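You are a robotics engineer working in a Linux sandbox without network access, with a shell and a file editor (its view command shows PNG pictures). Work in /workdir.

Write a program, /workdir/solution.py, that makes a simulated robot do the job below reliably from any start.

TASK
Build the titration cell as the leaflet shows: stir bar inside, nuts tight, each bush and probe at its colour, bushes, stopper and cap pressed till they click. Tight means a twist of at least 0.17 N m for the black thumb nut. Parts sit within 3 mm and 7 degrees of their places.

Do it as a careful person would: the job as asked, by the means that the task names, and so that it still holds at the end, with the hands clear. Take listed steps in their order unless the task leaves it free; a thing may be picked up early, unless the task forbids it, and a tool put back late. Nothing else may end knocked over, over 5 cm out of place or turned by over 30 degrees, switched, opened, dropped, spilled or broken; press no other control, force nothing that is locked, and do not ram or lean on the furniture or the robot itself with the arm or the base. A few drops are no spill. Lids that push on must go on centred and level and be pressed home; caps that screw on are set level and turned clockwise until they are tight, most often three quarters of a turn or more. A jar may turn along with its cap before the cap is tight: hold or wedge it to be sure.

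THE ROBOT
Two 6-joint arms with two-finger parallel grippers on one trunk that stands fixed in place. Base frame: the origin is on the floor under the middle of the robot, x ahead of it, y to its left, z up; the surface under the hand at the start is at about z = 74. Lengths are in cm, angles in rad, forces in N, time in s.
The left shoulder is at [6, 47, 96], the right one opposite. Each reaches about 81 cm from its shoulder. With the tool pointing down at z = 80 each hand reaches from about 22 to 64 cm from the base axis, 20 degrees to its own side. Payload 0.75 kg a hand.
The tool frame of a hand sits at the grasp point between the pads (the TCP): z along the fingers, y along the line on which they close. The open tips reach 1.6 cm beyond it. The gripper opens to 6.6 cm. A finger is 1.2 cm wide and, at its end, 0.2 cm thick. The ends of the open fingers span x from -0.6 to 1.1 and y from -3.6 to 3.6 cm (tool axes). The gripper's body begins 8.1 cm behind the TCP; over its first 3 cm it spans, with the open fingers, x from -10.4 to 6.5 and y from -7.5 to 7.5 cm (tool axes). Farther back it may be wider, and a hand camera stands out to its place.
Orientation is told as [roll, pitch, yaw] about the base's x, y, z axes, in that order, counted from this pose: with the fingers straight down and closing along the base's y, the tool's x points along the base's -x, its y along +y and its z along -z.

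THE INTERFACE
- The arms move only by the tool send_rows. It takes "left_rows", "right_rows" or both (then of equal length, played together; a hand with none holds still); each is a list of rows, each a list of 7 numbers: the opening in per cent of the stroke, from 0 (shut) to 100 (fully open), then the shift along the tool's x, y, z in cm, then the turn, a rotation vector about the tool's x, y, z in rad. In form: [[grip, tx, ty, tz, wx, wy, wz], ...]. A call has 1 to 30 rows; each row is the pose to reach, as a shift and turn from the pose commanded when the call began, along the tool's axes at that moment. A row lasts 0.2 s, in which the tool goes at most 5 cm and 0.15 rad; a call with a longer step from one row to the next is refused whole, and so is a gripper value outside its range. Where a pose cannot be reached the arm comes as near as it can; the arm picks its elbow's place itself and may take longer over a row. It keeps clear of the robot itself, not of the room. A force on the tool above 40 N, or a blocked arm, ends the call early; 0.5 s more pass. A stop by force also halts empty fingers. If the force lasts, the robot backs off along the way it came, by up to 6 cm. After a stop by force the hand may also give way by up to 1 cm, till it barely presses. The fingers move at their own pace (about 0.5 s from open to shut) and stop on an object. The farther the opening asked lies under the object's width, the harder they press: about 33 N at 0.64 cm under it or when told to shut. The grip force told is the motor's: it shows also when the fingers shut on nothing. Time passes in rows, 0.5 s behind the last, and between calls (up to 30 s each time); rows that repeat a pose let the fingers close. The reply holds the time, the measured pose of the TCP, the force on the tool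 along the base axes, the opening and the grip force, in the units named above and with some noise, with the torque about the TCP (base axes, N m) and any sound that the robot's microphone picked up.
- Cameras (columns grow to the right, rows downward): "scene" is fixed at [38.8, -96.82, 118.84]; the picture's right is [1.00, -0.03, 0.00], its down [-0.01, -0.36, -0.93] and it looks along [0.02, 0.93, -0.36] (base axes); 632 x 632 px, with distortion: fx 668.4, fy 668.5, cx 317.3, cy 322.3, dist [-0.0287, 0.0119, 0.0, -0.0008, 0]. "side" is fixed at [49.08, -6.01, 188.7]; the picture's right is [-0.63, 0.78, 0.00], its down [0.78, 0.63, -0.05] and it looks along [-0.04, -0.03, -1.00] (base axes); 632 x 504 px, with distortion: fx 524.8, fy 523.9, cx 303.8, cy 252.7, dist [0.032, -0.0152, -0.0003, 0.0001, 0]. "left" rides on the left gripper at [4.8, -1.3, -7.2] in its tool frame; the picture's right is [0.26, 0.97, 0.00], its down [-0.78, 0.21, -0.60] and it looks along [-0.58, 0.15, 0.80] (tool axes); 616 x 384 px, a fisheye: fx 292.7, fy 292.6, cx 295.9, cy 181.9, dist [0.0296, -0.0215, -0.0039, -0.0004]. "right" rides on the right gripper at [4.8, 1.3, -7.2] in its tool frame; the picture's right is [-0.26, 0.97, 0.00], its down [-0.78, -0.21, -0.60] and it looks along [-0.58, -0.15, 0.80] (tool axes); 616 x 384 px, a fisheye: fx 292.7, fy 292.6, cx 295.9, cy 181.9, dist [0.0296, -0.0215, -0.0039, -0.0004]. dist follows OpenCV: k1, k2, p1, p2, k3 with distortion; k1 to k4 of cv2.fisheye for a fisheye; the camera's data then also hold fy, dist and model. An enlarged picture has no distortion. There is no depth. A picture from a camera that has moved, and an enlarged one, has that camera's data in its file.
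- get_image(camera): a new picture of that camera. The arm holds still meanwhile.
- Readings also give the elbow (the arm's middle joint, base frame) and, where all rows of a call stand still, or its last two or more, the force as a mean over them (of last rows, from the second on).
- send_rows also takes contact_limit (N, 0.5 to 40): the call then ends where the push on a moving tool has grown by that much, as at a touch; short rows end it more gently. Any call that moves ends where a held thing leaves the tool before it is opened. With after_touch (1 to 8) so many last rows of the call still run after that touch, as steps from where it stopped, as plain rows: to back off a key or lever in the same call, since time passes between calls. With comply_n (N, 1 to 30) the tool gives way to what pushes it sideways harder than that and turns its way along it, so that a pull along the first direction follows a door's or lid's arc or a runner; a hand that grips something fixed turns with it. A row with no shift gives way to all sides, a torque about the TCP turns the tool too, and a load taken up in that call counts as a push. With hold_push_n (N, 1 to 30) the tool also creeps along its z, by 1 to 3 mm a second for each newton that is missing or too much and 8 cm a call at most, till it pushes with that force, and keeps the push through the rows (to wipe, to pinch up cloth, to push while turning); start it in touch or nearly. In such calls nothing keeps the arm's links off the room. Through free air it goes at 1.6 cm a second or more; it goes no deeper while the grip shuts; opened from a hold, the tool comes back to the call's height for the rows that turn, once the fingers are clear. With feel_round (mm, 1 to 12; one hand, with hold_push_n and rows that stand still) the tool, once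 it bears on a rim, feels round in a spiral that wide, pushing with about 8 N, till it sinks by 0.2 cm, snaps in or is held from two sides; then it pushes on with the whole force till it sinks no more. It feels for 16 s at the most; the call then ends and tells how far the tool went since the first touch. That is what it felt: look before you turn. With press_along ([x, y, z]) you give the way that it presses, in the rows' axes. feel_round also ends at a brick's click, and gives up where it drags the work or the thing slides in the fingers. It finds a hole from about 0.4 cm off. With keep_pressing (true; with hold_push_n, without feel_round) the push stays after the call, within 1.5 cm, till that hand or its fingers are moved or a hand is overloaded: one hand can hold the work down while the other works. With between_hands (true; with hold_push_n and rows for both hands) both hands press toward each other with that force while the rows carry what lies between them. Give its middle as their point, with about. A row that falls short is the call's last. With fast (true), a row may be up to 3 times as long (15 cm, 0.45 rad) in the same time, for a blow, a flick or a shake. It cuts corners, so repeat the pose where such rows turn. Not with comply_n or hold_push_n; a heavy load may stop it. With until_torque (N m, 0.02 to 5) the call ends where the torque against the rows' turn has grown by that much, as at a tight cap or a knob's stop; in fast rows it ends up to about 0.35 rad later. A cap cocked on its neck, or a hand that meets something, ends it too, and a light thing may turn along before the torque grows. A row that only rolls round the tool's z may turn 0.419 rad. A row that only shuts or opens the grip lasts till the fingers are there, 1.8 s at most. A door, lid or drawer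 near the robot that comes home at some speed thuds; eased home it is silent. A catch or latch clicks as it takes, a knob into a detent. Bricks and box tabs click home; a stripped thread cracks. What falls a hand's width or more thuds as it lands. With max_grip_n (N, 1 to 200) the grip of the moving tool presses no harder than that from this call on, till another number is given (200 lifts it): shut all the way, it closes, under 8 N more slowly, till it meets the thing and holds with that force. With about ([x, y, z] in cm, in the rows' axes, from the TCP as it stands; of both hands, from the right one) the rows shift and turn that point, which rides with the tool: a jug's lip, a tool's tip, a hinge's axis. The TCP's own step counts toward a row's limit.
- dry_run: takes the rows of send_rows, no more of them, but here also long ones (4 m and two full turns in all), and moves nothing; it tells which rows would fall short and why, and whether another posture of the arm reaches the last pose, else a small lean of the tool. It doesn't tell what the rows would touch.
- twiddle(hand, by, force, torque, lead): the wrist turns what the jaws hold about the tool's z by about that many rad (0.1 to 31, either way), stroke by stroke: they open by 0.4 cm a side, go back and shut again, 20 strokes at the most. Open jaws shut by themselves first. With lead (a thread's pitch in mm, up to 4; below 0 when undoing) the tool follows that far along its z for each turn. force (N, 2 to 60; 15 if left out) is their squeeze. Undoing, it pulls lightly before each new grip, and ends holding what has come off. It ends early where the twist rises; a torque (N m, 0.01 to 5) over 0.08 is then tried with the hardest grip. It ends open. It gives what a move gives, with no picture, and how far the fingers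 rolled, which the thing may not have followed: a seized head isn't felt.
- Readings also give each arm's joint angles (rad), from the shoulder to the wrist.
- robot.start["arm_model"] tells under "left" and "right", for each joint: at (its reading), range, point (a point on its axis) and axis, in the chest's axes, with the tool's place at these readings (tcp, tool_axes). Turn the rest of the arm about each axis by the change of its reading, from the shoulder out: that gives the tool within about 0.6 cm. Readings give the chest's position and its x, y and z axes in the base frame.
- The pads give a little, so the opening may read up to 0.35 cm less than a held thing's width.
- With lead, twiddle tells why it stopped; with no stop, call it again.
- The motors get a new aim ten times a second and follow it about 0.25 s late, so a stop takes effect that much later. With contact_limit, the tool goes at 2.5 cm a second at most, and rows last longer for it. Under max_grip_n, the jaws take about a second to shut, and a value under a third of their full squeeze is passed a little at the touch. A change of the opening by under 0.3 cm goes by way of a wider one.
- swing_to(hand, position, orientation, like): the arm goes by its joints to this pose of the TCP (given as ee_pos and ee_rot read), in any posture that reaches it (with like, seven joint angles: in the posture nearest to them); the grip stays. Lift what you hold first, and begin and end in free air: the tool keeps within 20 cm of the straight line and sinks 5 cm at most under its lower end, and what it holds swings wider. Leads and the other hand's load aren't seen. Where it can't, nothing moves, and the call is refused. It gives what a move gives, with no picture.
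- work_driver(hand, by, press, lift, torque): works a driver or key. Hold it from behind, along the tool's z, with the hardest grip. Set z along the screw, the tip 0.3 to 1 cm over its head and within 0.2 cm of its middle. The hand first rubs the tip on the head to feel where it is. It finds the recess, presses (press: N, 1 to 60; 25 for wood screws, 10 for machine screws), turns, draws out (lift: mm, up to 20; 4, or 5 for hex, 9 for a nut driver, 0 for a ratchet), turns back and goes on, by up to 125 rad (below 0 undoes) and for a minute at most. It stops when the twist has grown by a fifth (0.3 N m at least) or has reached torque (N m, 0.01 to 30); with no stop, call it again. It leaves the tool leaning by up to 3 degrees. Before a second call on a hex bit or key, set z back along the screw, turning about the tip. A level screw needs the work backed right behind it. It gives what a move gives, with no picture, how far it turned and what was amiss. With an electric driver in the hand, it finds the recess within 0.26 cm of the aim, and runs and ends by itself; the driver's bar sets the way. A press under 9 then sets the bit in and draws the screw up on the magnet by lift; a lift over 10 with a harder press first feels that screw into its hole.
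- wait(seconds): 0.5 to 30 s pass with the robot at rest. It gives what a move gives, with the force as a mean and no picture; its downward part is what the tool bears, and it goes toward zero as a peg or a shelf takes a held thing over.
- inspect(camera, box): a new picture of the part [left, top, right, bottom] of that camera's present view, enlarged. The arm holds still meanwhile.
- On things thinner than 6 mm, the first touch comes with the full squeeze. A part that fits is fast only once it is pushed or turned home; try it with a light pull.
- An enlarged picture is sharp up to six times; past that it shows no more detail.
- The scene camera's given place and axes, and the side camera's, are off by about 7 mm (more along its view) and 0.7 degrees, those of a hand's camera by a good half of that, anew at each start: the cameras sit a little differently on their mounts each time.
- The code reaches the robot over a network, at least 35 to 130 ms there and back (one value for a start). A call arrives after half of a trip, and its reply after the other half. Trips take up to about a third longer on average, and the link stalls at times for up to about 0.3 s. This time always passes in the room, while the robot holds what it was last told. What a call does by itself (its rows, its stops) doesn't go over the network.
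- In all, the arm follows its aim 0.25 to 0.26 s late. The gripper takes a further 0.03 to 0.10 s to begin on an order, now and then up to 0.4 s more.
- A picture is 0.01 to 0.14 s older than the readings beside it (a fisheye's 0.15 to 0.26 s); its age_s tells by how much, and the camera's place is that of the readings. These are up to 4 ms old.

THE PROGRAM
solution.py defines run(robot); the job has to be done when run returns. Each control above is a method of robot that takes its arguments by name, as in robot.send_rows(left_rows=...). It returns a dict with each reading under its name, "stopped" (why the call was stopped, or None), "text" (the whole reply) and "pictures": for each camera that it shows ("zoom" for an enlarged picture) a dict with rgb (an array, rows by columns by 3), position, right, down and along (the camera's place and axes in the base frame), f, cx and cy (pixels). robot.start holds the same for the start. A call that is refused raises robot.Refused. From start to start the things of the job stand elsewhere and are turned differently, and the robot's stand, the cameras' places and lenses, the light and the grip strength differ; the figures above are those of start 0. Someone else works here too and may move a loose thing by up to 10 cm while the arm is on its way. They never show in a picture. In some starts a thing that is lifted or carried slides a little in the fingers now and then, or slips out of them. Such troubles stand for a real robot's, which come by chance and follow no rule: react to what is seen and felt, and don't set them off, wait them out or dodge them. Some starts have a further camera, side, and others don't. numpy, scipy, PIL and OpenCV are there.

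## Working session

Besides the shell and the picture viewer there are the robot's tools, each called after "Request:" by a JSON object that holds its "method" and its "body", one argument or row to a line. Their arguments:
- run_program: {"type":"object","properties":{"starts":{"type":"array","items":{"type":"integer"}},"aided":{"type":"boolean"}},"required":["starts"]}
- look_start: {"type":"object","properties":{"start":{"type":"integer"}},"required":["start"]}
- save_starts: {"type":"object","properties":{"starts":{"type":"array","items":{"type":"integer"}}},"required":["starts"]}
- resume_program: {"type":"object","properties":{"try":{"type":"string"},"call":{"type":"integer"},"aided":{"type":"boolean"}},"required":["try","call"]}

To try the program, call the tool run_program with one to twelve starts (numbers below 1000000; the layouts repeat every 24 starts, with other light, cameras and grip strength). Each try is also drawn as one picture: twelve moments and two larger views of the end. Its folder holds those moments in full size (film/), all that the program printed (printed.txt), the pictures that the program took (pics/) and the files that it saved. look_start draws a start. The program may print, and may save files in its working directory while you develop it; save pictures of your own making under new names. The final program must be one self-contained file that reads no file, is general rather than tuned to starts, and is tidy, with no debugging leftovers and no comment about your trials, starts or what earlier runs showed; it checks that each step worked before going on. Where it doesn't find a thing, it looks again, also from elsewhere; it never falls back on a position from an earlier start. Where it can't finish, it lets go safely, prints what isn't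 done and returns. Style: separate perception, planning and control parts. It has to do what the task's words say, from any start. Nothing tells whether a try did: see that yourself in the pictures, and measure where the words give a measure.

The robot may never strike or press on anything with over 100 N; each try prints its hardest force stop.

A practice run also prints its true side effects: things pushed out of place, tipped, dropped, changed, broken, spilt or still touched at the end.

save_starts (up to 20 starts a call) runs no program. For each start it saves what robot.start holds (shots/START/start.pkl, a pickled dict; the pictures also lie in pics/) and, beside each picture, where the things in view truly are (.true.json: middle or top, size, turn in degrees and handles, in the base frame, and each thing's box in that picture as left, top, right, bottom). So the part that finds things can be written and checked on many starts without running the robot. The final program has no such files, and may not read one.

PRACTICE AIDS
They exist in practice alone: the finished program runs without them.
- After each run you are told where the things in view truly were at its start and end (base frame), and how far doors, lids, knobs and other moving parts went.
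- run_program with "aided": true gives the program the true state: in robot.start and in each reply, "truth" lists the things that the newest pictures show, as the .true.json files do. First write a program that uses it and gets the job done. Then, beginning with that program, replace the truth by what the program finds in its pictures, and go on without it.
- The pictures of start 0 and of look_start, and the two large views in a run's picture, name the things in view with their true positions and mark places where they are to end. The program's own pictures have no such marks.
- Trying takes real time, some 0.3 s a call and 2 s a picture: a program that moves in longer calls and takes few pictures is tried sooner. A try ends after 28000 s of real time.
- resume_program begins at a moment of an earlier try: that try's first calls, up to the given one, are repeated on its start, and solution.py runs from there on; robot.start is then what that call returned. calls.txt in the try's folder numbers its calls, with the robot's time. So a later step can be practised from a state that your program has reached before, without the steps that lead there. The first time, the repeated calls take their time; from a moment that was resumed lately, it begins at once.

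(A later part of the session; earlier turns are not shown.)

```bash
cd /workdir; ls; wc -l src/*.py *.py x/*.py; cat src/a_geometry.py src/b_things.py
```

```text
_all.py
a.log
an1.py
an2.py
an3.py
an4.py
bundle.py
camu.py
cells.pkl
cells0.pkl
cells1.pkl
dev.py
e1.py
hook.py
klib.py
meas.py
mk.py
mont.py
mounts.pkl
old
pics
runs
shots
solution.py
src
start0
t1.py
t10.py
t11.py
t12.py
t13.py
t14.py
t15.py
t2.py
t3.pkl
t3.py
t4.py
t4_0.pkl
t4_1.pkl
t4_2.pkl
t4_5.pkl
t5.py
t6.py
t7.py
t8.py
t9.py
tab.py
top.log
v
x
xlib.py
   344 src/a_geometry.py
   210 src/b_things.py
    92 src/c_linkage.py
   328 src/d_vision.py
   282 src/e_perception.py
   246 src/f_planning.py
   118 src/g_control.py
    44 src/h_job.py
  1749 _all.py
    20 an1.py
    10 an2.py
    27 an3.py
    16 an4.py
    27 bundle.py
    50 camu.py
    29 dev.py
    41 e1.py
    69 hook.py
    69 klib.py
    15 meas.py
     5 mk.py
    15 mont.py
  1581 solution.py
    12 t1.py
    30 t10.py
     8 t11.py
    14 t12.py
     3 t13.py
    32 t14.py
    29 t15.py
    26 t2.py
    34 t3.py
    38 t4.py
    18 t5.py
    45 t6.py
    16 t7.py
    26 t8.py
    10 t9.py
    16 tab.py
    39 xlib.py
    16 x/closeups.py
     7 x/explore.py
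  5806 total
import copy
import heapq
import itertools
from dataclasses import dataclass, field
from functools import cached_property, lru_cache

import cv2
import numpy as np
from scipy.spatial import ConvexHull
from scipy.spatial.transform import Rotation

# ======================================================================================
# Geometry (cm, rad)
# ======================================================================================

UP = np.array([0.0, 0.0, 1.0])
ORIGIN = np.zeros(3)


def unit(v):
    v = np.asarray(v, float)
    return v / (np.linalg.norm(v, axis=-1, keepdims=True) + 1e-12)


def wrap(angle):
    return (angle + np.pi) % (2 * np.pi) - np.pi


def plane_turn(angle, i, j):
    """The rotation, or a stack of them, that takes axis i toward axis j."""
    R = np.zeros((*np.shape(angle), 3, 3))
    R[..., 3 - i - j, 3 - i - j] = 1.0
    R[..., i, i] = R[..., j, j] = np.cos(angle)
    R[..., j, i] = np.sin(angle)
    R[..., i, j] = -R[..., j, i]
    return R


def rot_z(angle):
    return plane_turn(angle, 0, 1)


def rot_y(angle):
    return plane_turn(angle, 2, 0)


def rot_exp(w):
    return Rotation.from_rotvec(np.array(w, float)).as_matrix()


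def rot_log(R):
    return Rotation.from_matrix(R).as_rotvec()


def rot_between(a, b):
    """The least rotation that takes direction a to direction b."""
    axis = np.cross(a, b)
    return rot_exp(unit(axis) * np.arctan2(np.linalg.norm(axis), np.dot(a, b)))


def bearing(v):
    return np.arctan2(v[1], v[0])


def flat_distance(a, b):
    return float(np.hypot(a[0] - b[0], a[1] - b[1]))


def grid(*axes):
    return np.array(list(itertools.product(*axes)), float)


def span(half, step):
    """Evenly spaced values from -half to half, with 0 among them."""
    count = int(np.ceil(half / step - 1e-9))
    return np.linspace(-half, half, 2 * count + 1)


def lever(arm):
    """Takes a twist about one point to the same twist about a point that lies arm from it."""
    matrix = np.eye(6)
    matrix[:3, 3:] = np.cross(np.eye(3), arm).T
    return matrix


class Pose:
    """A rigid transform: rotation R, then shift p."""

    def __init__(self, p=ORIGIN, R=np.eye(3)):
        self.p, self.R = np.array(p, float), np.array(R, float)

    def __matmul__(self, other):
        R = self.R @ other.R
        return Pose(self.R @ other.p + self.p, 1.5 * R - 0.5 * R @ R.T @ R)  # kept orthonormal

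    def __call__(self, points):
        return np.asarray(points, float) @ self.R.T + self.p

    def inverse(self):
        return Pose(-self.R.T @ self.p, self.R.T)

    def shifted(self, shift):
        return Pose(self.p + shift, self.R)

    def raised(self, height):
        return self.shifted(UP * height)

    def turned(self, R, about):
        return Pose(about + R @ (self.p - about), R @ self.R)

    def nudged(self, twist):
        """Shifted and turned about its own origin, both along the outer axes."""
        return Pose(self.p + twist[:3], rot_exp(twist[3:]) @ self.R)

    def spun(self, angle):
        """Turned about its own z axis."""
        return Pose(self.p, self.R @ rot_z(angle))

    def toward(self, other, share):
        return self.nudged(share * self.twist_to(other))

    def twist_to(self, other):
        return np.r_[other.p - self.p, rot_log(other.R @ self.R.T)]

    @property
    def axis(self):
        return self.R[:, 2]

    @property
    def tilt(self):
        return float(np.arccos(np.clip(self.R[2, 2], -1, 1)))

    @property
    def yaw(self):
        return bearing(self.R[:, 0])


class Solid:
    """A convex body, kept as its corners and its bounding planes."""

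    def __init__(self, corners):
        hull = ConvexHull(np.asarray(corners, float))
        self.corners, self.faces = hull.points[hull.vertices], hull.points[hull.simplices]
        self.planes = np.unique(hull.equations.round(6), axis=0)
        self.middle = (self.corners.min(0) + self.corners.max(0)) / 2
        self.radius = np.linalg.norm(self.corners - self.middle, axis=1).max()

    def distance(self, points):
        """Signed distance; it errs on the short side near corners."""
        return (points @ self.planes[:, :3].T + self.planes[:, 3]).max(-1)

    def surface(self, spacing):
        """Its corners, and points all over its faces about spacing apart."""
        points = [self.corners]
        for face in self.faces:
            count = int(2 * np.ptp(face, axis=0).max() / spacing) + 1
            shares = grid(range(count + 1), range(count + 1))
            shares = shares[shares.sum(1) <= count] / count
            points.append(face[0] + shares @ (face[1:] - face[0]))
        points = np.vstack(points)
        _, first = np.unique((points / spacing).round(), axis=0, return_index=True)
        return points[np.union1d(first, np.arange(len(self.corners)))]

    def hides(self, eye, points, grow):
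        """Which of the points lie behind the solid, grown by a margin, as seen from eye."""
        rays = points - eye
        slope = rays @ self.planes[:, :3].T
        slope[np.abs(slope) < 1e-9] = 1e-9
        t = -(self.planes[:, :3] @ eye + self.planes[:, 3] - grow) / slope
        enter = np.where(slope < 0, t, 0.0).max(1)
        leave = np.where(slope > 0, t, 1.0).min(1)
        return enter < np.minimum(leave, 1 - 0.03 / np.linalg.norm(rays, axis=1))


def circle(radius, count, at=(0.0, 0.0), phase=0.0):
    a = phase + np.arange(count) * 2 * np.pi / count
    return np.c_[np.cos(a), np.sin(a)] * radius + at


def rectangle(half_x, half_y, at=(0.0, 0.0), rounding=0.0):
    signs = np.array([[1, 1], [-1, 1], [-1, -1], [1, -1]])
    centres = signs * [half_x - rounding, half_y - rounding] + at
    if not rounding:
        return centres
    return outline(np.vstack([circle(rounding, 12, c) for c in centres]))


def outline(points):
    return points[ConvexHull(points).vertices]


def at_height(points, z):
    return np.c_[points, np.full(len(points), z)]


def slab(polygon, z0, z1):
    return Solid(np.vstack([at_height(polygon, z0), at_height(polygon, z1)]))


class Shape:
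    """What a thing looks like (edge samples) and the room it takes (convex solids).

    An edge sample holds its point, its tangent, the normals of the two faces that meet in
    it, and two contrasts as RGB weights: the thing against its background, for when the
    edge is an outline, and the first face against the second, for when both are seen.
    Solids hide what lies behind them or within their halo; glass only takes room.
    """

    def __init__(self, spacing=0.1, solids=(), halo=0.05):
        self.spacing, self.halo = spacing, halo
        self.edges = np.zeros((0, 6, 3))
        self.solids, self.glass = list(solids), []

    @cached_property
    def hull(self):
        return Solid(np.vstack([solid.corners for solid in self.solids + self.glass]))

    @cached_property
    def skin(self):
        return np.vstack([solid.surface(0.6) for solid in self.solids + self.glass])

    def add_edges(self, points, tangent, first, second, look, crease=ORIGIN):
        columns = np.broadcast_arrays(points, tangent, unit(first), unit(second), look, crease)
        self.edges = np.concatenate([self.edges, np.stack(columns, 1)])
        return self

    def line(self, a, b, first, second, look, crease=ORIGIN):
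        a, b = np.array(a, float), np.array(b, float)
        count = max(1, round(np.linalg.norm(b - a) / self.spacing))
        points = a + (b - a) * ((np.arange(count) + 0.5) / count)[:, None]
        return self.add_edges(points, unit(b - a), first, second, look, crease)

    def rim(self, radius, z, first, second, look, crease=ORIGIN, at=(0.0, 0.0)):
        """A level circle between two faces whose normals are given as (radial, upward)."""
        count = int(np.clip(2 * np.pi * radius / self.spacing, 20, 120))
        radial = at_height(circle(1.0, count), 0.0)
        return self.add_edges(radial * radius + [*at, z], np.cross(UP, radial),
                              radial * first[0] + UP * first[1],
                              radial * second[0] + UP * second[1], look, crease)

    def paint(self, radius, z, contrast, at=(0.0, 0.0)):
        """A circle on a level face, with the contrast of its inside against its outside."""
        return self.rim(radius, z, (-0.01, 1), (0.01, 1), ORIGIN, contrast, at)

    def lathe(self, profile, look, at=(0.0, 0.0), top=ORIGIN, ends=(True, True), solid=True):
        """A convex body of revolution; profile lists (radius, z) from the bottom up."""
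        profile = np.array(profile, float)
        steps = np.diff(profile, axis=0)
        normals = [(0, -1), *unit(steps[:, ::-1] * [1, -1]), (0, 1)]
        last = len(profile) - 1
        for k, (radius, z) in enumerate(profile):
            if (k > 0 or ends[0]) and (k < last or ends[1]):
                self.rim(radius, z, normals[k + 1], normals[k], look,
                         top if k == last else ORIGIN, at)
        sides = 40
        spokes = at_height(circle(1.0, sides), 0.0)
        before, after = (at_height(circle(1.0, sides, phase=s * np.pi / sides), 0.0)
                         for s in (-1, 1))
        for (r0, z0), (r1, z1), (out, up) in zip(profile, profile[1:], normals[1:]):
            if z1 - z0 > 0.25:
                for spoke, a, b in zip(spokes, before, after):
                    self.line(spoke * r0 + [*at, z0], spoke * r1 + [*at, z1],
                              a * out + UP * up, b * out + UP * up, look)
        if solid:
            self.solids.append(Solid(np.vstack([at_height(circle(r, 16, at), z)
                                                for r, z in profile])))
        return self

    def loft(self, lower, upper, look, top=ORIGIN, rims=(None, None)):
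        """A convex body between two level polygons (n x 3) that run anticlockwise."""
        normals = unit(np.cross(np.roll(lower, -1, 0) - lower, upper - lower))
        below, above = (look if rim is None else rim for rim in rims)
        for k, normal in enumerate(normals):
            following = (k + 1) % len(lower)
            self.line(upper[k], upper[following], UP, normal, above, top)
            self.line(lower[k], lower[following], normal, -UP, below)
            self.line(lower[k], upper[k], normals[k - 1], normal, look)
        self.solids.append(Solid(np.vstack([lower, upper])))
        return self

    def prism(self, polygon, z0, z1, look, top=ORIGIN, rims=(None, None)):
        return self.loft(at_height(polygon, z0), at_height(polygon, z1), look, top, rims)

    def finished(self):
        """Drops the samples that have no contrast to look for."""
        self.edges = self.edges[np.abs(self.edges[:, 4:]).sum((1, 2)) > 0]
        return self


class Body:
    """A shape at a place."""

    def __init__(self, name, shape, pose=None):
        self.name, self.shape, self.pose = name, shape, pose

    def at(self, pose):
        return Body(self.name, self.shape, pose)

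    @property
    def middle(self):
        return self.pose(self.shape.hull.middle)

    @property
    def top(self):
        return self.pose(self.shape.hull.corners)[:, 2].max()

    @property
    def bottom(self):
        return self.pose(self.shape.hull.corners)[:, 2].min()

    def gaps(self, points, most):
        """How far each point lies from the body, counted up to most."""
        gaps = np.full(len(points), float(most))
        hull = self.shape.hull
        near = np.flatnonzero(((points - self.middle) ** 2).sum(1) < (hull.radius + most) ** 2)
        if len(near):
            local = (points[near] - self.pose.p) @ self.pose.R
            for solid in self.shape.solids + self.shape.glass:
                gaps[near] = np.minimum(gaps[near], solid.distance(local))
        return gaps

    def gap_to(self, other, most):
        """How far two bodies lie apart, counted up to most."""
        pairs = (self, other), (other, self)
        for a, b in pairs:
            if a.shape.hull.distance((b.middle - a.pose.p) @ a.pose.R) > b.shape.hull.radius + most:
                return most
        return min(a.gaps(b.pose(b.shape.skin), most).min() for a, b in pairs)

    def hides(self, eye, points, grow):
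        hidden = np.zeros(len(points), bool)
        eye, points = (eye - self.pose.p) @ self.pose.R, (points - self.pose.p) @ self.pose.R
        rays = unit(points - eye)

        def in_line(solid):
            offset = solid.middle - eye
            return offset @ offset - (rays @ offset) ** 2 < (solid.radius + 2 * abs(grow)) ** 2

        if in_line(self.shape.hull).any():
            for solid in self.shape.solids:
                near = in_line(solid) & ~hidden
                if near.any():
                    hidden[near] = solid.hides(eye, points[near], grow)
        return hidden
# ======================================================================================
# The things of the job, and the gripper
# ======================================================================================

TABLE = 74.0

LIGHT = np.full(3, 1 / 3)
DARK = -LIGHT
EITHER = np.full(3, 9.0)
SLATE = np.array([-0.7, -1.3, 2.0])
HUE = {"red": np.array([1.0, -0.5, -0.5]), "green": np.array([-0.8, 1.0, -0.2]),
       "blue": np.array([-0.8, -0.2, 1.0]), "yellow": np.array([0.5, 0.5, -1.0]),
       "orange": np.array([1.0, 0.0, -1.0]), "purple": np.array([1.0, -2.0, 1.0])}

# The cell and its lid: x runs to the rear, y to the left; the origin lies under the middle.
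STUDS = np.array([[1.4, 7.8], [1.4, -7.8]])
PORTS = {colour: 3.3 * rot_z(k * 2 * np.pi / 5)[:2, 0]
         for k, colour in enumerate(["blue", "orange", "green", "red", "yellow"])}
PLATE_TOP, VESSEL_FLOOR, POST_TOP, STUD_TOP = 3.4, 3.8, 10.0, 12.15
LID_TOP, BOSS_TOP = 1.0, 3.0
SPIGOT, BUSH_TOP, STEM = 1.0, 2.2, 1.2
RACK_TOP = 6.8


def cell_shape():
    shape = Shape(0.4)
    shape.prism(rectangle(6.52, 9.53), PLATE_TOP - 0.4, PLATE_TOP, SLATE, rims=(ORIGIN, None))
    shape.prism(rectangle(6.15, 9.12), 0.0, PLATE_TOP - 0.4, ORIGIN, rims=(DARK, None))
    shape.lathe([(5.6, PLATE_TOP), (5.6, PLATE_TOP + 1.02)], DARK, solid=False)
    shape.solids.append(slab(circle(5.6, 32), PLATE_TOP, VESSEL_FLOOR))
    shape.rim(5.0, POST_TOP + 0.03, (0, 1), (1, 0), LIGHT, LIGHT)
    shape.paint(4.63, POST_TOP + 0.03, DARK)
    inner, outer = circle(4.63, 16), circle(5.1, 16)
    shape.glass = [slab(np.vstack([inner[[k - 1, k]], outer[[k - 1, k]]]), PLATE_TOP, POST_TOP)
                   for k in range(16)]
    shape.spacing = 0.25
    for at in STUDS:
        shape.lathe([(0.635, PLATE_TOP), (0.635, POST_TOP)], EITHER, at, top=LIGHT)
        shape.lathe([(0.3, POST_TOP), (0.3, STUD_TOP)], EITHER, at, ends=(False, True))
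    return shape.finished()


def lid_shape():
    shape = Shape(0.3)
    rim = outline(np.vstack([circle(5.4, 72), *(circle(1.3, 24, at) for at in STUDS)]))
    shape.prism(rim, 0.0, LID_TOP, LIGHT, top=LIGHT)
    shape.spacing = 0.2
    for colour, at in PORTS.items():
        shape.paint(1.32, LID_TOP, HUE[colour], at)
        shape.paint(1.02, LID_TOP, -HUE[colour], at)
    shape.lathe([(0.9, LID_TOP), (0.9, BOSS_TOP)], EITHER, top=LIGHT, ends=(False, True))
    return shape.finished()


def stack(*sections):
    """A turned part; each section is a profile with its contrast."""
    shape = Shape(0.15)
    for k, (profile, look) in enumerate(sections):
        below = sections[k - 1][0][-1][0] if k else 0.0
        above = sections[k + 1][0][0][0] if k + 1 < len(sections) else 0.0
        shape.lathe(profile, look, top=LIGHT, ends=(below < profile[0][0], above < profile[-1][0]))
    return shape.finished()


def rod(radius, z0, z1, chamfer=0.0):
    return [(radius, z0), (radius, z1 - chamfer)] + [(radius - chamfer, z1)] * (chamfer > 0)


def laid(shape):
    """How a turned part lies on its side: on the face of its hull under its middle."""
    corners = shape.hull.corners
    side = np.c_[np.hypot(corners[:, 0], corners[:, 1]), corners[:, 2]]
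    planes = ConvexHull(np.vstack([side, side * [-1, 1]])).equations
    planes = planes[planes[:, 0] > 0.9]
    bulk = np.array([ConvexHull(solid.corners).volume for solid in shape.solids])
    weight = bulk @ [solid.middle[2] for solid in shape.solids] / bulk.sum()
    out, along, offset = planes[np.argmax(planes[:, 1] * weight + planes[:, 2])]
    return Pose([0, 0, -offset], rot_y(np.pi / 2 + np.arctan2(along, out)))


@dataclass(eq=False)
class Kind:
    """A sort of part. Its origin is the middle of the end that goes in first; z is its axis."""
    shape: Shape
    colour: str
    band: tuple                 # the stretch of its axis within which the fingertips hold it
    width: float                # its width there
    entry: float = 0.0          # its way from the first touch to its seat
    sides: int = 0              # how many turns about its axis look alike; 0 for a round part
    clicks: bool = False
    stands: bool = True         # whether it can stand on the table
    rests: dict = field(default_factory=dict)

    def __post_init__(self):
        self.length = self.shape.hull.corners[:, 2].max()
        self.mark = UP * np.mean(self.band)
        if self.stands:
            self.rests["upright"] = Pose()
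        if self.sides != 1:
            self.rests["lying"] = laid(self.shape)
        if self.stands and self.sides != 1:
            self.rests["overturned"] = Pose(UP * self.length, rot_y(np.pi))


def bush_kind(colour):
    shape = stack((rod(0.77, 0, SPIGOT), HUE[colour]), (rod(0.99, SPIGOT, BUSH_TOP), HUE[colour]))
    return Kind(shape, colour, (SPIGOT + 0.2, BUSH_TOP), 1.98, SPIGOT, clicks=True)


def probe_kind(colour, shaft, shaft_radius, radius, body, pin_radius, sides=0):
    top = shaft + body
    shape = stack((rod(shaft_radius, 0, shaft), EITHER))
    if sides:
        shape.prism(circle(radius, sides), shaft, top - 0.1, HUE[colour])
    else:
        shape.lathe(rod(radius, shaft, top, 0.1), HUE[colour])
    shape.lathe(rod(pin_radius, top, top + 1.0, 0.07), EITHER, ends=(False, True)).finished()
    return Kind(shape, colour, (shaft + 0.3, top - 0.1), 2 * radius, shaft, sides, stands=False,
                rests={"racked": Pose(UP * (RACK_TOP - shaft))})


def tube_kind(shaft=3.2):
    shape = stack((rod(0.5, 0, shaft), EITHER), (rod(0.8, shaft, shaft + 0.8), HUE["orange"]))
    shape.lathe(rod(0.66, shaft + 1.0, shaft + 3.5), HUE["orange"], ends=(False, True), solid=False)
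    shape.lathe(rod(0.8, shaft + 3.5, shaft + 4.2), EITHER, ends=(False, True), solid=False)
    shape.glass.append(slab(circle(0.8, 16), shaft + 0.8, shaft + 4.2))
    return Kind(shape.finished(), "orange", (shaft + 0.3, shaft + 4.0), 1.6, shaft, stands=False,
                rests={"racked": Pose(UP * (RACK_TOP - shaft))})


CELL = cell_shape()
BLOCK = Shape(0.2).prism(rectangle(2.0, 2.0, rounding=0.3), 0.0, 2.2, EITHER, top=EITHER)
BLOCK.paint(0.5, 2.2, DARK).finished()
SOCKET = Shape(solids=[slab(circle(2.5, 8), 0.0, RACK_TOP)])
LID = Kind(lid_shape(), "white", (LID_TOP + 0.3, BOSS_TOP), 1.8, STUD_TOP - POST_TOP, sides=1)
BAR = Kind(stack(([(0.28, 0), (0.45, 0.22), (0.45, 3.18), (0.28, 3.4)], EITHER)), "white", (0.3, 3.1),
           0.9, stands=False)
NUT = Kind(stack((rod(0.72, 0, 0.3), DARK), (rod(1.25, 0.3, 1.5), DARK)).paint(0.34, 1.5, DARK),
           "black", (0.4, 1.5), 2.5, STUD_TOP - POST_TOP - LID_TOP)
STOPPER = Kind(stack((rod(0.51, 0, STEM), HUE["purple"]), (rod(0.8, STEM, 3.0, 0.11), HUE["purple"])),
               "purple", (STEM + 0.3, 2.9), 1.6, STEM, clicks=True)
CAP = Kind(stack((rod(1.1, 0, 1.3, 0.09), HUE["orange"])), "orange", (0.3, 1.3), 2.2, 1.0, clicks=True)
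BUSHES = {colour: bush_kind(colour) for colour in PORTS}
PROBES = {"blue": probe_kind("blue", 6.2, 0.5, 0.75, 3.2, 0.45),
          "yellow": probe_kind("yellow", 6.2, 0.3, 0.7, 2.4, 0.3),
          "green": probe_kind("green", 6.2, 0.4, 0.7, 2.4, 0.3),
          "red": probe_kind("red", 5.8, 0.3, 0.75, 2.4, 0.3, sides=6),
          "orange": tube_kind()}


class Part(Body):
    """A loose part, and the seat on another body where it belongs."""

    def __init__(self, name, kind, host, seat):
        super().__init__(name, kind.shape)
        self.kind, self.host, self.seat = kind, host, Pose(seat)
        self.fitted = False

    @property
    def home(self):
        return self.host.pose @ self.seat


def parts_list(cell):
    """The parts, grouped by the leaflet's steps and in their order."""
    bar = Part("stir bar", BAR, cell, UP * VESSEL_FLOOR)
    lid = Part("lid", LID, cell, UP * POST_TOP)
    nuts = [Part(f"{side} thumb nut", NUT, cell, [*at, POST_TOP + LID_TOP])
            for side, at in zip(("left", "right"), STUDS)]
    bushes = {colour: Part(f"{colour} bush", kind, lid, [*PORTS[colour], LID_TOP - SPIGOT])
              for colour, kind in BUSHES.items()}
    stopper = Part("stopper", STOPPER, lid, UP * (BOSS_TOP - STEM))
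    probes = {colour: Part(f"{colour} probe", kind, bushes[colour], UP * (BUSH_TOP - kind.entry))
              for colour, kind in PROBES.items()}
    cap = Part("cap", CAP, probes["orange"], UP * (PROBES["orange"].length - CAP.entry))
    return [[bar], [lid], nuts, list(bushes.values()), [stopper], list(probes.values()), [cap]]


# The gripper, in tool axes.
STROKE = 6.6
FINGERTIP = np.array([0.38, 0.0, 1.63])
FINGER_TIP = np.array([[0.87, 0.22], [-0.11, 0.22], [-0.11, 0.0], [0.87, 0.0]])
FINGER_BASE = np.array([[1.8, 2.5], [-1.67, 2.5], [-1.67, 0.38], [1.8, 0.38]])
FINGER_BASE_Z = -3.3
PALM = Shape(solids=[slab(rectangle(3.4, 7.5), -11.1, -8.1),
                     slab(rectangle(1.8, 2.5, (4.8, 0)), -10.0, -7.0),
                     slab(rectangle(2.7, 2.3, (-7.7, 0)), -12.5, -8.1),
                     slab(rectangle(4.5, 3.3, (-2.0, 0)), -15.0, -10.0),
                     slab(circle(3.6, 8), -22.5, -11.0)], halo=0.5)
BENCH = Body("bench", Shape(solids=[slab(rectangle(3.0, 60.0, (15.5, 0)), 80.0, 83.6),
                                    *(slab(circle(7.5, 8, (6, y)), 83.0, 99.0) for y in (-47, 47))]),
             Pose())
FOREARM = Shape(solids=[slab(circle(3.4, 8), -2.0, 31.0)], halo=0.5)


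@lru_cache(maxsize=None)
def finger_shape(width):
    """Both fingers, open by width."""
    shape = Shape(0.12, halo=0.1)
    for side in (1, -1):
        base, tip = (((corners + [0, width / 2]) * [1, side])[::side]
                     for corners in (FINGER_BASE, FINGER_TIP))
        shape.loft(at_height(base, FINGER_BASE_Z), at_height(tip, FINGERTIP[2]), DARK,
                   rims=(ORIGIN, None))
        shape.solids.append(Solid([(sign * x, side * (y + width / 2), z) for sign in (-1, 1)
                                   for x, y1, z in ((1.9, 2.5, FINGER_BASE_Z), (2.9, 3.0, -4.6),
                                                    (2.9, 3.0, -5.6), (2.2, 3.0, -8.1))
                                   for y in (0.3, y1)]))
    shape.edges = shape.edges[shape.edges[:, 0, 2] > -1.8]
    return shape.finished()
```

```bash
cd /workdir; cat src/c_linkage.py src/d_vision.py
```

```text
# ======================================================================================
# Kinematics of an arm
# ======================================================================================

UPPER_ARM = np.array([5.955, 0.0, 30.0])
LOWER_ARM, HAND_LENGTH, LONGEST_REACH = 30.0, 19.975, 59.9
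JOINT_LOW = np.array([-3.05, -1.815, 0.035, -3.05, -1.83, -3.05])
JOINT_HIGH = np.array([3.05, 1.222, 3.107, 3.05, 2.2, 3.05])
ELBOW_STRAIGHT = np.arctan2(UPPER_ARM[0], UPPER_ARM[2])
HAND_DOWN = np.diag([-1.0, 1.0, -1.0])


def leaning(lean, heading=0.0):
    """Tool axes with the fingers leaning toward a heading and the camera behind them."""
    return rot_z(heading) @ rot_y(-lean) @ HAND_DOWN


class Linkage:
    """Waist, shoulder, elbow, forearm roll, wrist pitch and wrist roll."""

    TURNS = (rot_z, rot_y, rot_y, rot_z, rot_y, rot_z)
    AXES = (2, 1, 1, 2, 1, 2)
    LINKS = (ORIGIN, ORIGIN, UPPER_ARM, UP * LOWER_ARM, ORIGIN, ORIGIN)
    MASSES = ((1, UPPER_ARM / 2, 0.8), (2, UP * LOWER_ARM / 2, 0.6), (5, (-0.5, 0.0, 6.5), 0.9))

    def __init__(self, shoulder):
        self.shoulder = shoulder

    def frames(self, q):
        frames = [Pose(self.shoulder)]
        for angle, link, turn in zip(q, self.LINKS, self.TURNS):
            frames.append(Pose(frames[-1](link), frames[-1].R @ turn(angle)))
        return frames[1:]

    def tool(self, q):
        return self.frames(q)[-1] @ Pose(UP * HAND_LENGTH)

    def jacobian(self, q, point):
        """How a point on the tool shifts and how the tool turns, for each joint."""
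        frames = self.frames(q)
        axes = np.array([frame.R[:, k] for frame, k in zip(frames, self.AXES)])
        return np.vstack([np.cross(axes, point - [frame.p for frame in frames]).T, axes.T])

    def weight_torques(self, q):
        """The torque of the arm's own weight about each joint, in N m."""
        frames = self.frames(q)
        return sum(-0.0981 * mass * self.jacobian(q, frames[link](at))[2] * (np.arange(6) <= link)
                   for link, at, mass in self.MASSES)

    def solve(self, p, R, near=np.zeros(6)):
        """Joint angles for a tool pose or a stack of them; out of reach, the arm is straight."""
        wrist = p - R[..., 2] * HAND_LENGTH - self.shoulder
        upper = np.linalg.norm(UPPER_ARM)
        bend = np.arccos(np.clip(((wrist ** 2).sum(-1) - upper ** 2 - LOWER_ARM ** 2)
                                 / (2 * upper * LOWER_ARM), -1, 1))
        waist = np.arctan2(wrist[..., 1], wrist[..., 0])
        dip = (np.arctan2(np.hypot(wrist[..., 0], wrist[..., 1]), wrist[..., 2])
               - np.arctan2(LOWER_ARM * np.sin(bend), upper + LOWER_ARM * np.cos(bend)))
        M = (rot_z(waist) @ rot_y(dip + bend)).swapaxes(-1, -2) @ R
        roll, spin = np.arctan2(M[..., 1, 2], M[..., 0, 2]), np.arctan2(M[..., 2, 1], -M[..., 2, 0])
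        pitch = np.arccos(np.clip(M[..., 2, 2], -1, 1))
        arm = [waist, dip - ELBOW_STRAIGHT, bend + ELBOW_STRAIGHT]
        plain = np.stack([*arm, roll, pitch, spin], -1)
        flipped = np.stack([*arm, wrap(roll + np.pi), -pitch, wrap(spin + np.pi)], -1)
        nearer = np.abs(plain - near).sum(-1) <= np.abs(flipped - near).sum(-1)
        return np.where(nearer[..., None], plain, flipped)

    def within_reach(self, tool):
        """The tool pose, drawn toward the shoulder as far as it takes to reach it."""
        wrist = tool.p - tool.axis * HAND_LENGTH - self.shoulder
        return tool.shifted(-unit(wrist) * max(0.0, np.linalg.norm(wrist) - LONGEST_REACH))

    def approach(self, start, goal, point, tolerance, ease):
        """Joint angles near start that bring the tool near goal, by weighted least squares.

        tolerance is the error allowed in the place of a point (tool axes) and in the tool's
        turn, along the base axes; ease is how far each joint may move for as much.
        """
        q, tolerance, ease = start, np.asarray(tolerance), np.broadcast_to(ease, 6)
        for _ in range(4):
            at = self.tool(q) @ Pose(point)
            rows = np.vstack([self.jacobian(q, at.p) / tolerance[:, None], np.diag(1 / ease)])
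            misses = np.r_[at.twist_to(goal @ Pose(point)) / tolerance, (start - q) / ease]
            q = q + np.linalg.lstsq(rows, misses, rcond=None)[0]
            q = np.clip(q, JOINT_LOW, JOINT_HIGH)
        return q

    def bodies(self, q, width, side):
        """The fingers, the palm and the forearm."""
        tool = self.tool(q)
        return [Body(f"{side} fingers", finger_shape(round(width, 1)), tool),
                Body(f"{side} palm", PALM, tool), Body(f"{side} forearm", FOREARM, self.frames(q)[2])]
# ======================================================================================
# Perception: pictures, and fitting shapes to their edges
# ======================================================================================

FISHEYE_RIM = 1.05
FAINTEST_STEP, CLEAR_STEP = 3.0, 16.0
# For each colour: the middle and half width of its hues in degrees, and its least saturation.
HUE_RANGES = {"red": (-1, 11, 0.42), "orange": (24, 13, 0.3), "yellow": (51, 13, 0.4),
              "green": (135, 25, 0.25), "blue": (222, 14, 0.42), "purple": (293, 25, 0.18)}


def lens_forward(model, dist, rays):
    """Rays in a camera's axes to distorted coordinates at unit focal length."""
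    if model == "fisheye":
        across = np.hypot(rays[..., 0], rays[..., 1]) + 1e-12
        angle = np.minimum(np.arctan2(across, rays[..., 2]), 1.35)
        bent = angle * np.polyval([*dist[::-1], 1.0], angle ** 2)
        return rays[..., :2] * (bent / across)[..., None]
    xy = rays[..., :2] / np.maximum(rays[..., 2:], 1e-3)
    if dist is None:
        return xy
    k1, k2, p1, p2, k3 = dist
    x, y = xy[..., 0], xy[..., 1]
    r2 = np.minimum(x * x + y * y, 2.0)
    gain = 1 + r2 * (k1 + r2 * (k2 + r2 * k3))
    return np.stack([x * gain + 2 * p1 * x * y + p2 * (r2 + 2 * x * x),
                     y * gain + p1 * (r2 + 2 * y * y) + 2 * p2 * x * y], -1)


class View:
    """A picture with its lens. told is the camera's pose by the robot, pose the best known.

    rig lists the bodies that ride with the camera, in its frame, and others the other arm's.
    """

    def __init__(self, picture):
        axes = np.array([picture[k] for k in ("right", "down", "along")], float).T
        self.told = Pose(picture["position"], Rotation.from_matrix(axes).as_matrix())
        self.pose = self.told
        self.focal = np.array([picture["f"], picture.get("fy", picture["f"])], float)
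        self.centre = np.array([picture["cx"], picture["cy"]], float)
        self.model = picture.get("model")
        self.dist = None if picture.get("dist") is None else np.array(picture["dist"], float)
        self.rgb = np.asarray(picture["rgb"], np.uint8)
        self.size = np.array(self.rgb.shape[1::-1])
        self.blurs, self.rig, self.others = {}, [], []

    def at(self, pose):
        view = copy.copy(self)
        view.pose = pose
        return view

    def blurred(self, sigma):
        if sigma not in self.blurs:
            self.blurs[sigma] = cv2.GaussianBlur(self.rgb, (0, 0), sigma)
        return self.blurs[sigma]

    @cached_property
    def masks(self):
        """For each colour, the pixels that have it."""
        value, low = self.rgb.max(-1), self.rgb.min(-1)
        plain = (low > 50) & (value < 245) & (low > 0.78 * value)
        grey = np.median(self.rgb[plain], axis=0) if plain.any() else np.full(3, 128.0)
        balanced = (self.blurred(0.6) / grey).astype(np.float32)
        hue, saturation, value = cv2.split(cv2.cvtColor(balanced, cv2.COLOR_RGB2HSV))
        masks = {colour: (np.abs((hue - middle + 180) % 360 - 180) < half)
                 & (saturation > least) & (value > 0.2)
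                 for colour, (middle, half, least) in HUE_RANGES.items()}
        coarse = np.clip(np.where(value < 0.6, 1.0, value)[::4, ::4] * 100, 0, 255)
        around = cv2.resize(cv2.medianBlur(coarse.astype(np.uint8), 31), tuple(self.size)) / 100
        masks["black"] = (value < 0.72 * around) & (saturation < 0.3)
        masks["white"] = (value > 1.1 * around) & (saturation < 0.15)
        return masks

    def project(self, points):
        rays = (np.asarray(points) - self.pose.p) @ self.pose.R
        return lens_forward(self.model, self.dist, rays) * self.focal + self.centre

    def rays(self, pixels):
        """Directions, in base axes, along which these pixels look."""
        bent = (np.asarray(pixels, float) - self.centre) / self.focal
        ideal = bent.copy()
        for _ in range(12):
            if self.model == "fisheye":
                angle = np.linalg.norm(ideal, axis=-1, keepdims=True) + 1e-12
                rays = np.concatenate([ideal * np.sin(angle) / angle, np.cos(angle)], -1)
            else:
                rays = np.concatenate([ideal, np.ones_like(ideal[..., :1])], -1)
            ideal = ideal + bent - lens_forward(self.model, self.dist, rays)
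        return unit(rays) @ self.pose.R.T

    def on_level(self, pixels, z):
        rays = self.rays(pixels)
        return self.pose.p + rays * (z - self.pose.p[2]) / np.minimum(rays[..., 2:], -1e-3)

    def contains(self, pixels, margin=3.0):
        inside = ((pixels > margin) & (pixels < self.size - 1 - margin)).all(-1)
        if self.model == "fisheye":
            inside &= np.linalg.norm((pixels - self.centre) / self.focal, axis=-1) < FISHEYE_RIM
        return inside

    def shows(self, points, covers):
        """Which of the points are in the picture and behind none of the covers."""
        shown = self.contains(self.project(points))
        for cover in [*(b.at(self.pose @ b.pose) for b in self.rig), *self.others, *covers]:
            if shown.any():
                shown[shown] = ~cover.hides(self.pose.p, points[shown], cover.shape.halo)
        return shown

    def scale(self, points):
        """Pixels per cm at these points."""
        return self.focal[0] / np.linalg.norm(np.asarray(points) - self.pose.p, axis=-1)

    def slopes(self, points):
        """Pixels, and how they change as the points move: n x 2 and n x 2 x 3."""
        pixels = self.project(points)
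        moved = self.project(points[:, None] + 1e-4 * np.eye(3))
        return pixels, (moved - pixels[:, None]).transpose(0, 2, 1) / 1e-4

    def sample(self, pixels, sigma=0.6):
        flat = np.asarray(pixels, np.float32).reshape(-1, pixels.shape[-2], 2)
        colours = cv2.remap(self.blurred(sigma), flat, None, cv2.INTER_LINEAR,
                            borderMode=cv2.BORDER_REPLICATE)
        return colours.reshape(*pixels.shape[:-1], 3).astype(np.float32)


class Edges:
    """The edges that a body should show in a view, and where the picture has them."""

    def __init__(self, view, body, covers, most=500):
        self.view, self.body = view, body
        point, tangent, first, second, look, crease = body.shape.edges.transpose(1, 0, 2)
        toward = unit(body.pose.inverse()(view.pose.p) - point)
        facing = (first * toward).sum(1), (second * toward).sum(1)
        is_outline = (facing[0] > 0) != (facing[1] > 0)
        is_crease = (facing[0] > 0.08) & (facing[1] > 0.08)
        contrast = np.where(is_outline[:, None], look, crease * is_crease[:, None])
        outward = np.where(is_outline[:, None], first + second, second - first)
        keep = np.flatnonzero(np.abs(contrast).sum(1) > 0)
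        keep = keep[~body.hides(view.pose.p, body.pose(point[keep]), -0.03)]
        keep = keep[view.shows(body.pose(point[keep]), [c for c in covers if c.name != body.name])]
        keep = keep[::len(keep) // most + 1]
        self.index, self.local, self.contrast = keep, point[keep], contrast[keep]
        self.pixels, slopes = view.slopes(body.pose(self.local))
        along = unit(np.einsum("nij,nj->ni", slopes, tangent[keep] @ body.pose.R.T))
        across = along[:, ::-1] * [1, -1]
        side = np.einsum("ni,nij,nj->n", across, slopes, outward[keep] @ body.pose.R.T)
        self.along, self.across = along, across * np.sign(side)[:, None]
        self.found = self.pixels.copy()
        self.weight, self.offset = np.zeros((2, len(keep)))

    def __len__(self):
        return len(self.local)

    def steps(self, colour_steps):
        """How strongly colour steps (outside to inside) agree with the expected contrast."""
        contrast = self.contrast.reshape(len(self), *[1] * (colour_steps.ndim - 2), 3)
        either = np.linalg.norm(colour_steps, axis=-1) * 0.5
        return np.where(contrast[..., 0] == EITHER[0], either, (colour_steps * contrast).sum(-1))

    def search(self, reach):
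        """Looks for each edge up to reach pixels to either side of where it should be."""
        if not len(self):
            return self
        pitch = 0.5 if reach < 6 else 1.0
        half = int(reach / pitch) + 3
        offsets = np.arange(-half, half + 1) * pitch
        line = self.pixels[:, None] + self.across[:, None] * offsets[:, None]
        sigma = 0.6 if reach < 6 else 1.0
        colours = sum(self.view.sample(line + s * self.along[:, None], sigma)
                      for s in (-1.2, 0.0, 1.2)) / 3
        span = round(1 / pitch)
        strength = self.steps(colours[:, :-2 * span] - colours[:, 2 * span:])
        offsets = offsets[span:-span]
        inner = strength[:, 1:-1]
        peak = (inner >= strength[:, :-2]) & (inner > strength[:, 2:]) & (inner > FAINTEST_STEP)
        merit = peak * np.sqrt(np.clip(inner, 0, 90)) * np.exp(-(offsets[1:-1] / reach) ** 2)
        rows, best = np.arange(len(self)), merit.argmax(1)
        a, b, c = (strength[rows, best + k] for k in range(3))
        fraction = np.clip(0.5 * (a - c) / np.minimum(a - 2 * b + c, -1e-6), -0.5, 0.5)
        self.offset = offsets[best + 1] + fraction * pitch
        self.found = self.pixels + self.across * self.offset[:, None]
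        self.weight = (merit[rows, best] > 0) * np.clip(b / CLEAR_STEP, 0.0, 1.0)
        return self

    def hits(self):
        """Which of the edges the picture shows just where they should be."""
        tolerance = 0.9 + 0.02 * self.view.scale(self.body.middle)
        self.search(tolerance + 1.0)
        return (self.weight > 0) & (np.abs(self.offset) < tolerance)

    def score(self, pixels, sigma):
        """How well the edges match at other pixels (n x trials x 2), for each trial."""
        def step(direction):
            reach = direction[:, None] * 1.3 * sigma
            return self.steps(self.view.sample(pixels - reach, sigma)
                              - self.view.sample(pixels + reach, sigma))

        across, along = step(self.across), np.abs(step(self.along))
        match = (across - along * (across > 0)) / (np.abs(across) + along + 0.3 * CLEAR_STEP)
        return (match * self.view.contains(pixels)).sum(0)


class Unknown:
    """A pose to be estimated, shared by some views or bodies, with a Gaussian prior.

    The prior has deviations for shift and turn along axes (base axes by default).
    """

    def __init__(self, holders, deviations, axes=np.eye(3), prior=None):
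        self.holders = holders if isinstance(holders, list) else [holders]
        self.prior = self.pose if prior is None else prior
        self.root = np.kron(np.eye(2), axes.T) / np.array(deviations, float)[:, None]
        self.covariance = np.linalg.inv(self.root.T @ self.root)

    @property
    def pose(self):
        return self.holders[0].pose

    def nudge(self, twist):
        turn, about = rot_exp(twist[3:]), self.pose.p
        for holder in self.holders:
            holder.pose = holder.pose.turned(turn, about).shifted(twist[:3])

    def carries(self, holder):
        return any(holder is h for h in self.holders)


def spread(shift, turn):
    return [*np.broadcast_to(shift, 3), *np.broadcast_to(turn, 3)]


def fit(views, bodies, covers, unknowns, reach, ties=()):
    """Moves the unknowns till the bodies' edges lie on those in the pictures.

    covers are the things that may hide them; reach is the first search range in cm.
    A tie (a, b, expected, spread, axes) holds unknown b near a pose expected in the frame of a.
    """
    count = 6 * len(unknowns)
    for stage in (1.0, 0.5, 0.2, 0.0, 0.0):
        found = []
        for view, body in itertools.product(views, bodies):
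            edges = Edges(view, body, covers)
            if len(edges):
                scale = np.median(view.scale(body.pose(edges.local)))
                pixels = float(np.clip(stage * reach * scale, 2.0 + 0.02 * scale, 40.0))
                found.append((edges.search(pixels), pixels, 0.7 + 0.008 * scale))
        for _ in range(3):
            normal, pull = np.zeros((count, count)), np.zeros(count)

            def add(rows, misses):
                normal[:] += rows.T @ rows
                pull[:] += rows.T @ misses

            for k, unknown in enumerate(unknowns):
                rows = np.zeros((6, count))
                rows[:, 6 * k:6 * k + 6] = unknown.root
                add(rows, unknown.root @ unknown.pose.twist_to(unknown.prior))
            for tie in ties:
                add(*tie_rows(tie, unknowns))
            for edges, pixels, noise in found:
                add(*edge_rows(edges, unknowns, max(0.5 * noise, 0.2 * pixels), noise))
            step = np.linalg.solve(normal, pull)
            for k, unknown in enumerate(unknowns):
                unknown.nudge(step[6 * k:6 * k + 6])
    covariance = np.linalg.inv(normal)
    for k, unknown in enumerate(unknowns):
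        unknown.covariance = covariance[6 * k:6 * k + 6, 6 * k:6 * k + 6]


def edge_rows(edges, unknowns, softness, noise):
    points = edges.body.pose(edges.local)
    pixels, slopes = edges.view.slopes(points)
    miss = ((edges.found - pixels) * edges.across).sum(1)
    gradient = np.einsum("ni,nij->nj", edges.across, slopes)
    rows = np.zeros((len(edges), 6 * len(unknowns)))
    for k, unknown in enumerate(unknowns):
        sign = unknown.carries(edges.body) - unknown.carries(edges.view)
        if sign:
            rows[:, 6 * k:6 * k + 6] = sign * np.c_[gradient,
                                                    np.cross(points - unknown.pose.p, gradient)]
    root = np.sqrt(edges.weight / (1 + (miss / softness) ** 2)) / max(noise, 2 * softness)
    return rows * root[:, None], miss * root


def tie_rows(tie, unknowns):
    a, b, expected, deviations, axes = tie
    root = np.kron(np.eye(2), (a.pose.R @ axes).T) / np.array(deviations, float)[:, None]
    rows = np.zeros((6, 6 * len(unknowns)))
    i, j = 6 * unknowns.index(a), 6 * unknowns.index(b)
    rows[:, i:i + 6], rows[:, j:j + 6] = -root @ lever(b.pose.p - a.pose.p), root
    return rows, root @ b.pose.twist_to(a.pose @ expected)


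def support(views, body, covers, least=12):
    """The share of the expected edges that the pictures show; 0 if too few are in view."""
    hits = np.concatenate([Edges(view, body, covers).hits() for view in views] + [[]])
    return float(hits.mean()) if len(hits) >= least else 0.0


def best_move(views, bodies, covers, twists, about, grain):
    """Of many small moves of the bodies, the one after which their edges match best.

    The twists turn about a point and lie about grain cm apart at the bodies.
    Returns that twist and the mean score of the edges.
    """
    turns = Rotation.from_rotvec(twists[:, 3:]).as_matrix()
    total, count = np.zeros(len(twists)), 0
    for view, body in itertools.product(views, bodies):
        edges = Edges(view, body, covers, 120)
        if len(edges):
            sigma = float(np.clip(round(grain * view.scale(body.middle) / 1.5), 1, 6))
            moved = np.einsum("tij,nj->nti", turns, body.pose(edges.local) - about)
            total += edges.score(view.project(moved + about + twists[:, :3]), sigma)
            count += len(edges)
    merit = total * (1 - 0.1 * (twists ** 2).sum(1) / ((twists ** 2).sum(1).max() + 1e-9))
    best = int(np.argmax(merit))
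    return twists[best], total[best] / max(count, 40)


def aim_camera(view, bodies, covers, angle):
    """Turns a view's pose, by up to an angle, to where the bodies' edges match best."""
    distance = np.linalg.norm(bodies[0].middle - view.pose.p)
    for size in (angle, angle / 4):
        turns = grid(span(size, size / 8), span(size, size / 8), span(size, size / 4)) @ view.pose.R.T
        twist, _ = best_move([view], bodies, covers, np.c_[0 * turns, turns], view.pose.p,
                             distance * size / 8)
        view.pose = view.pose.nudged(-twist)
```

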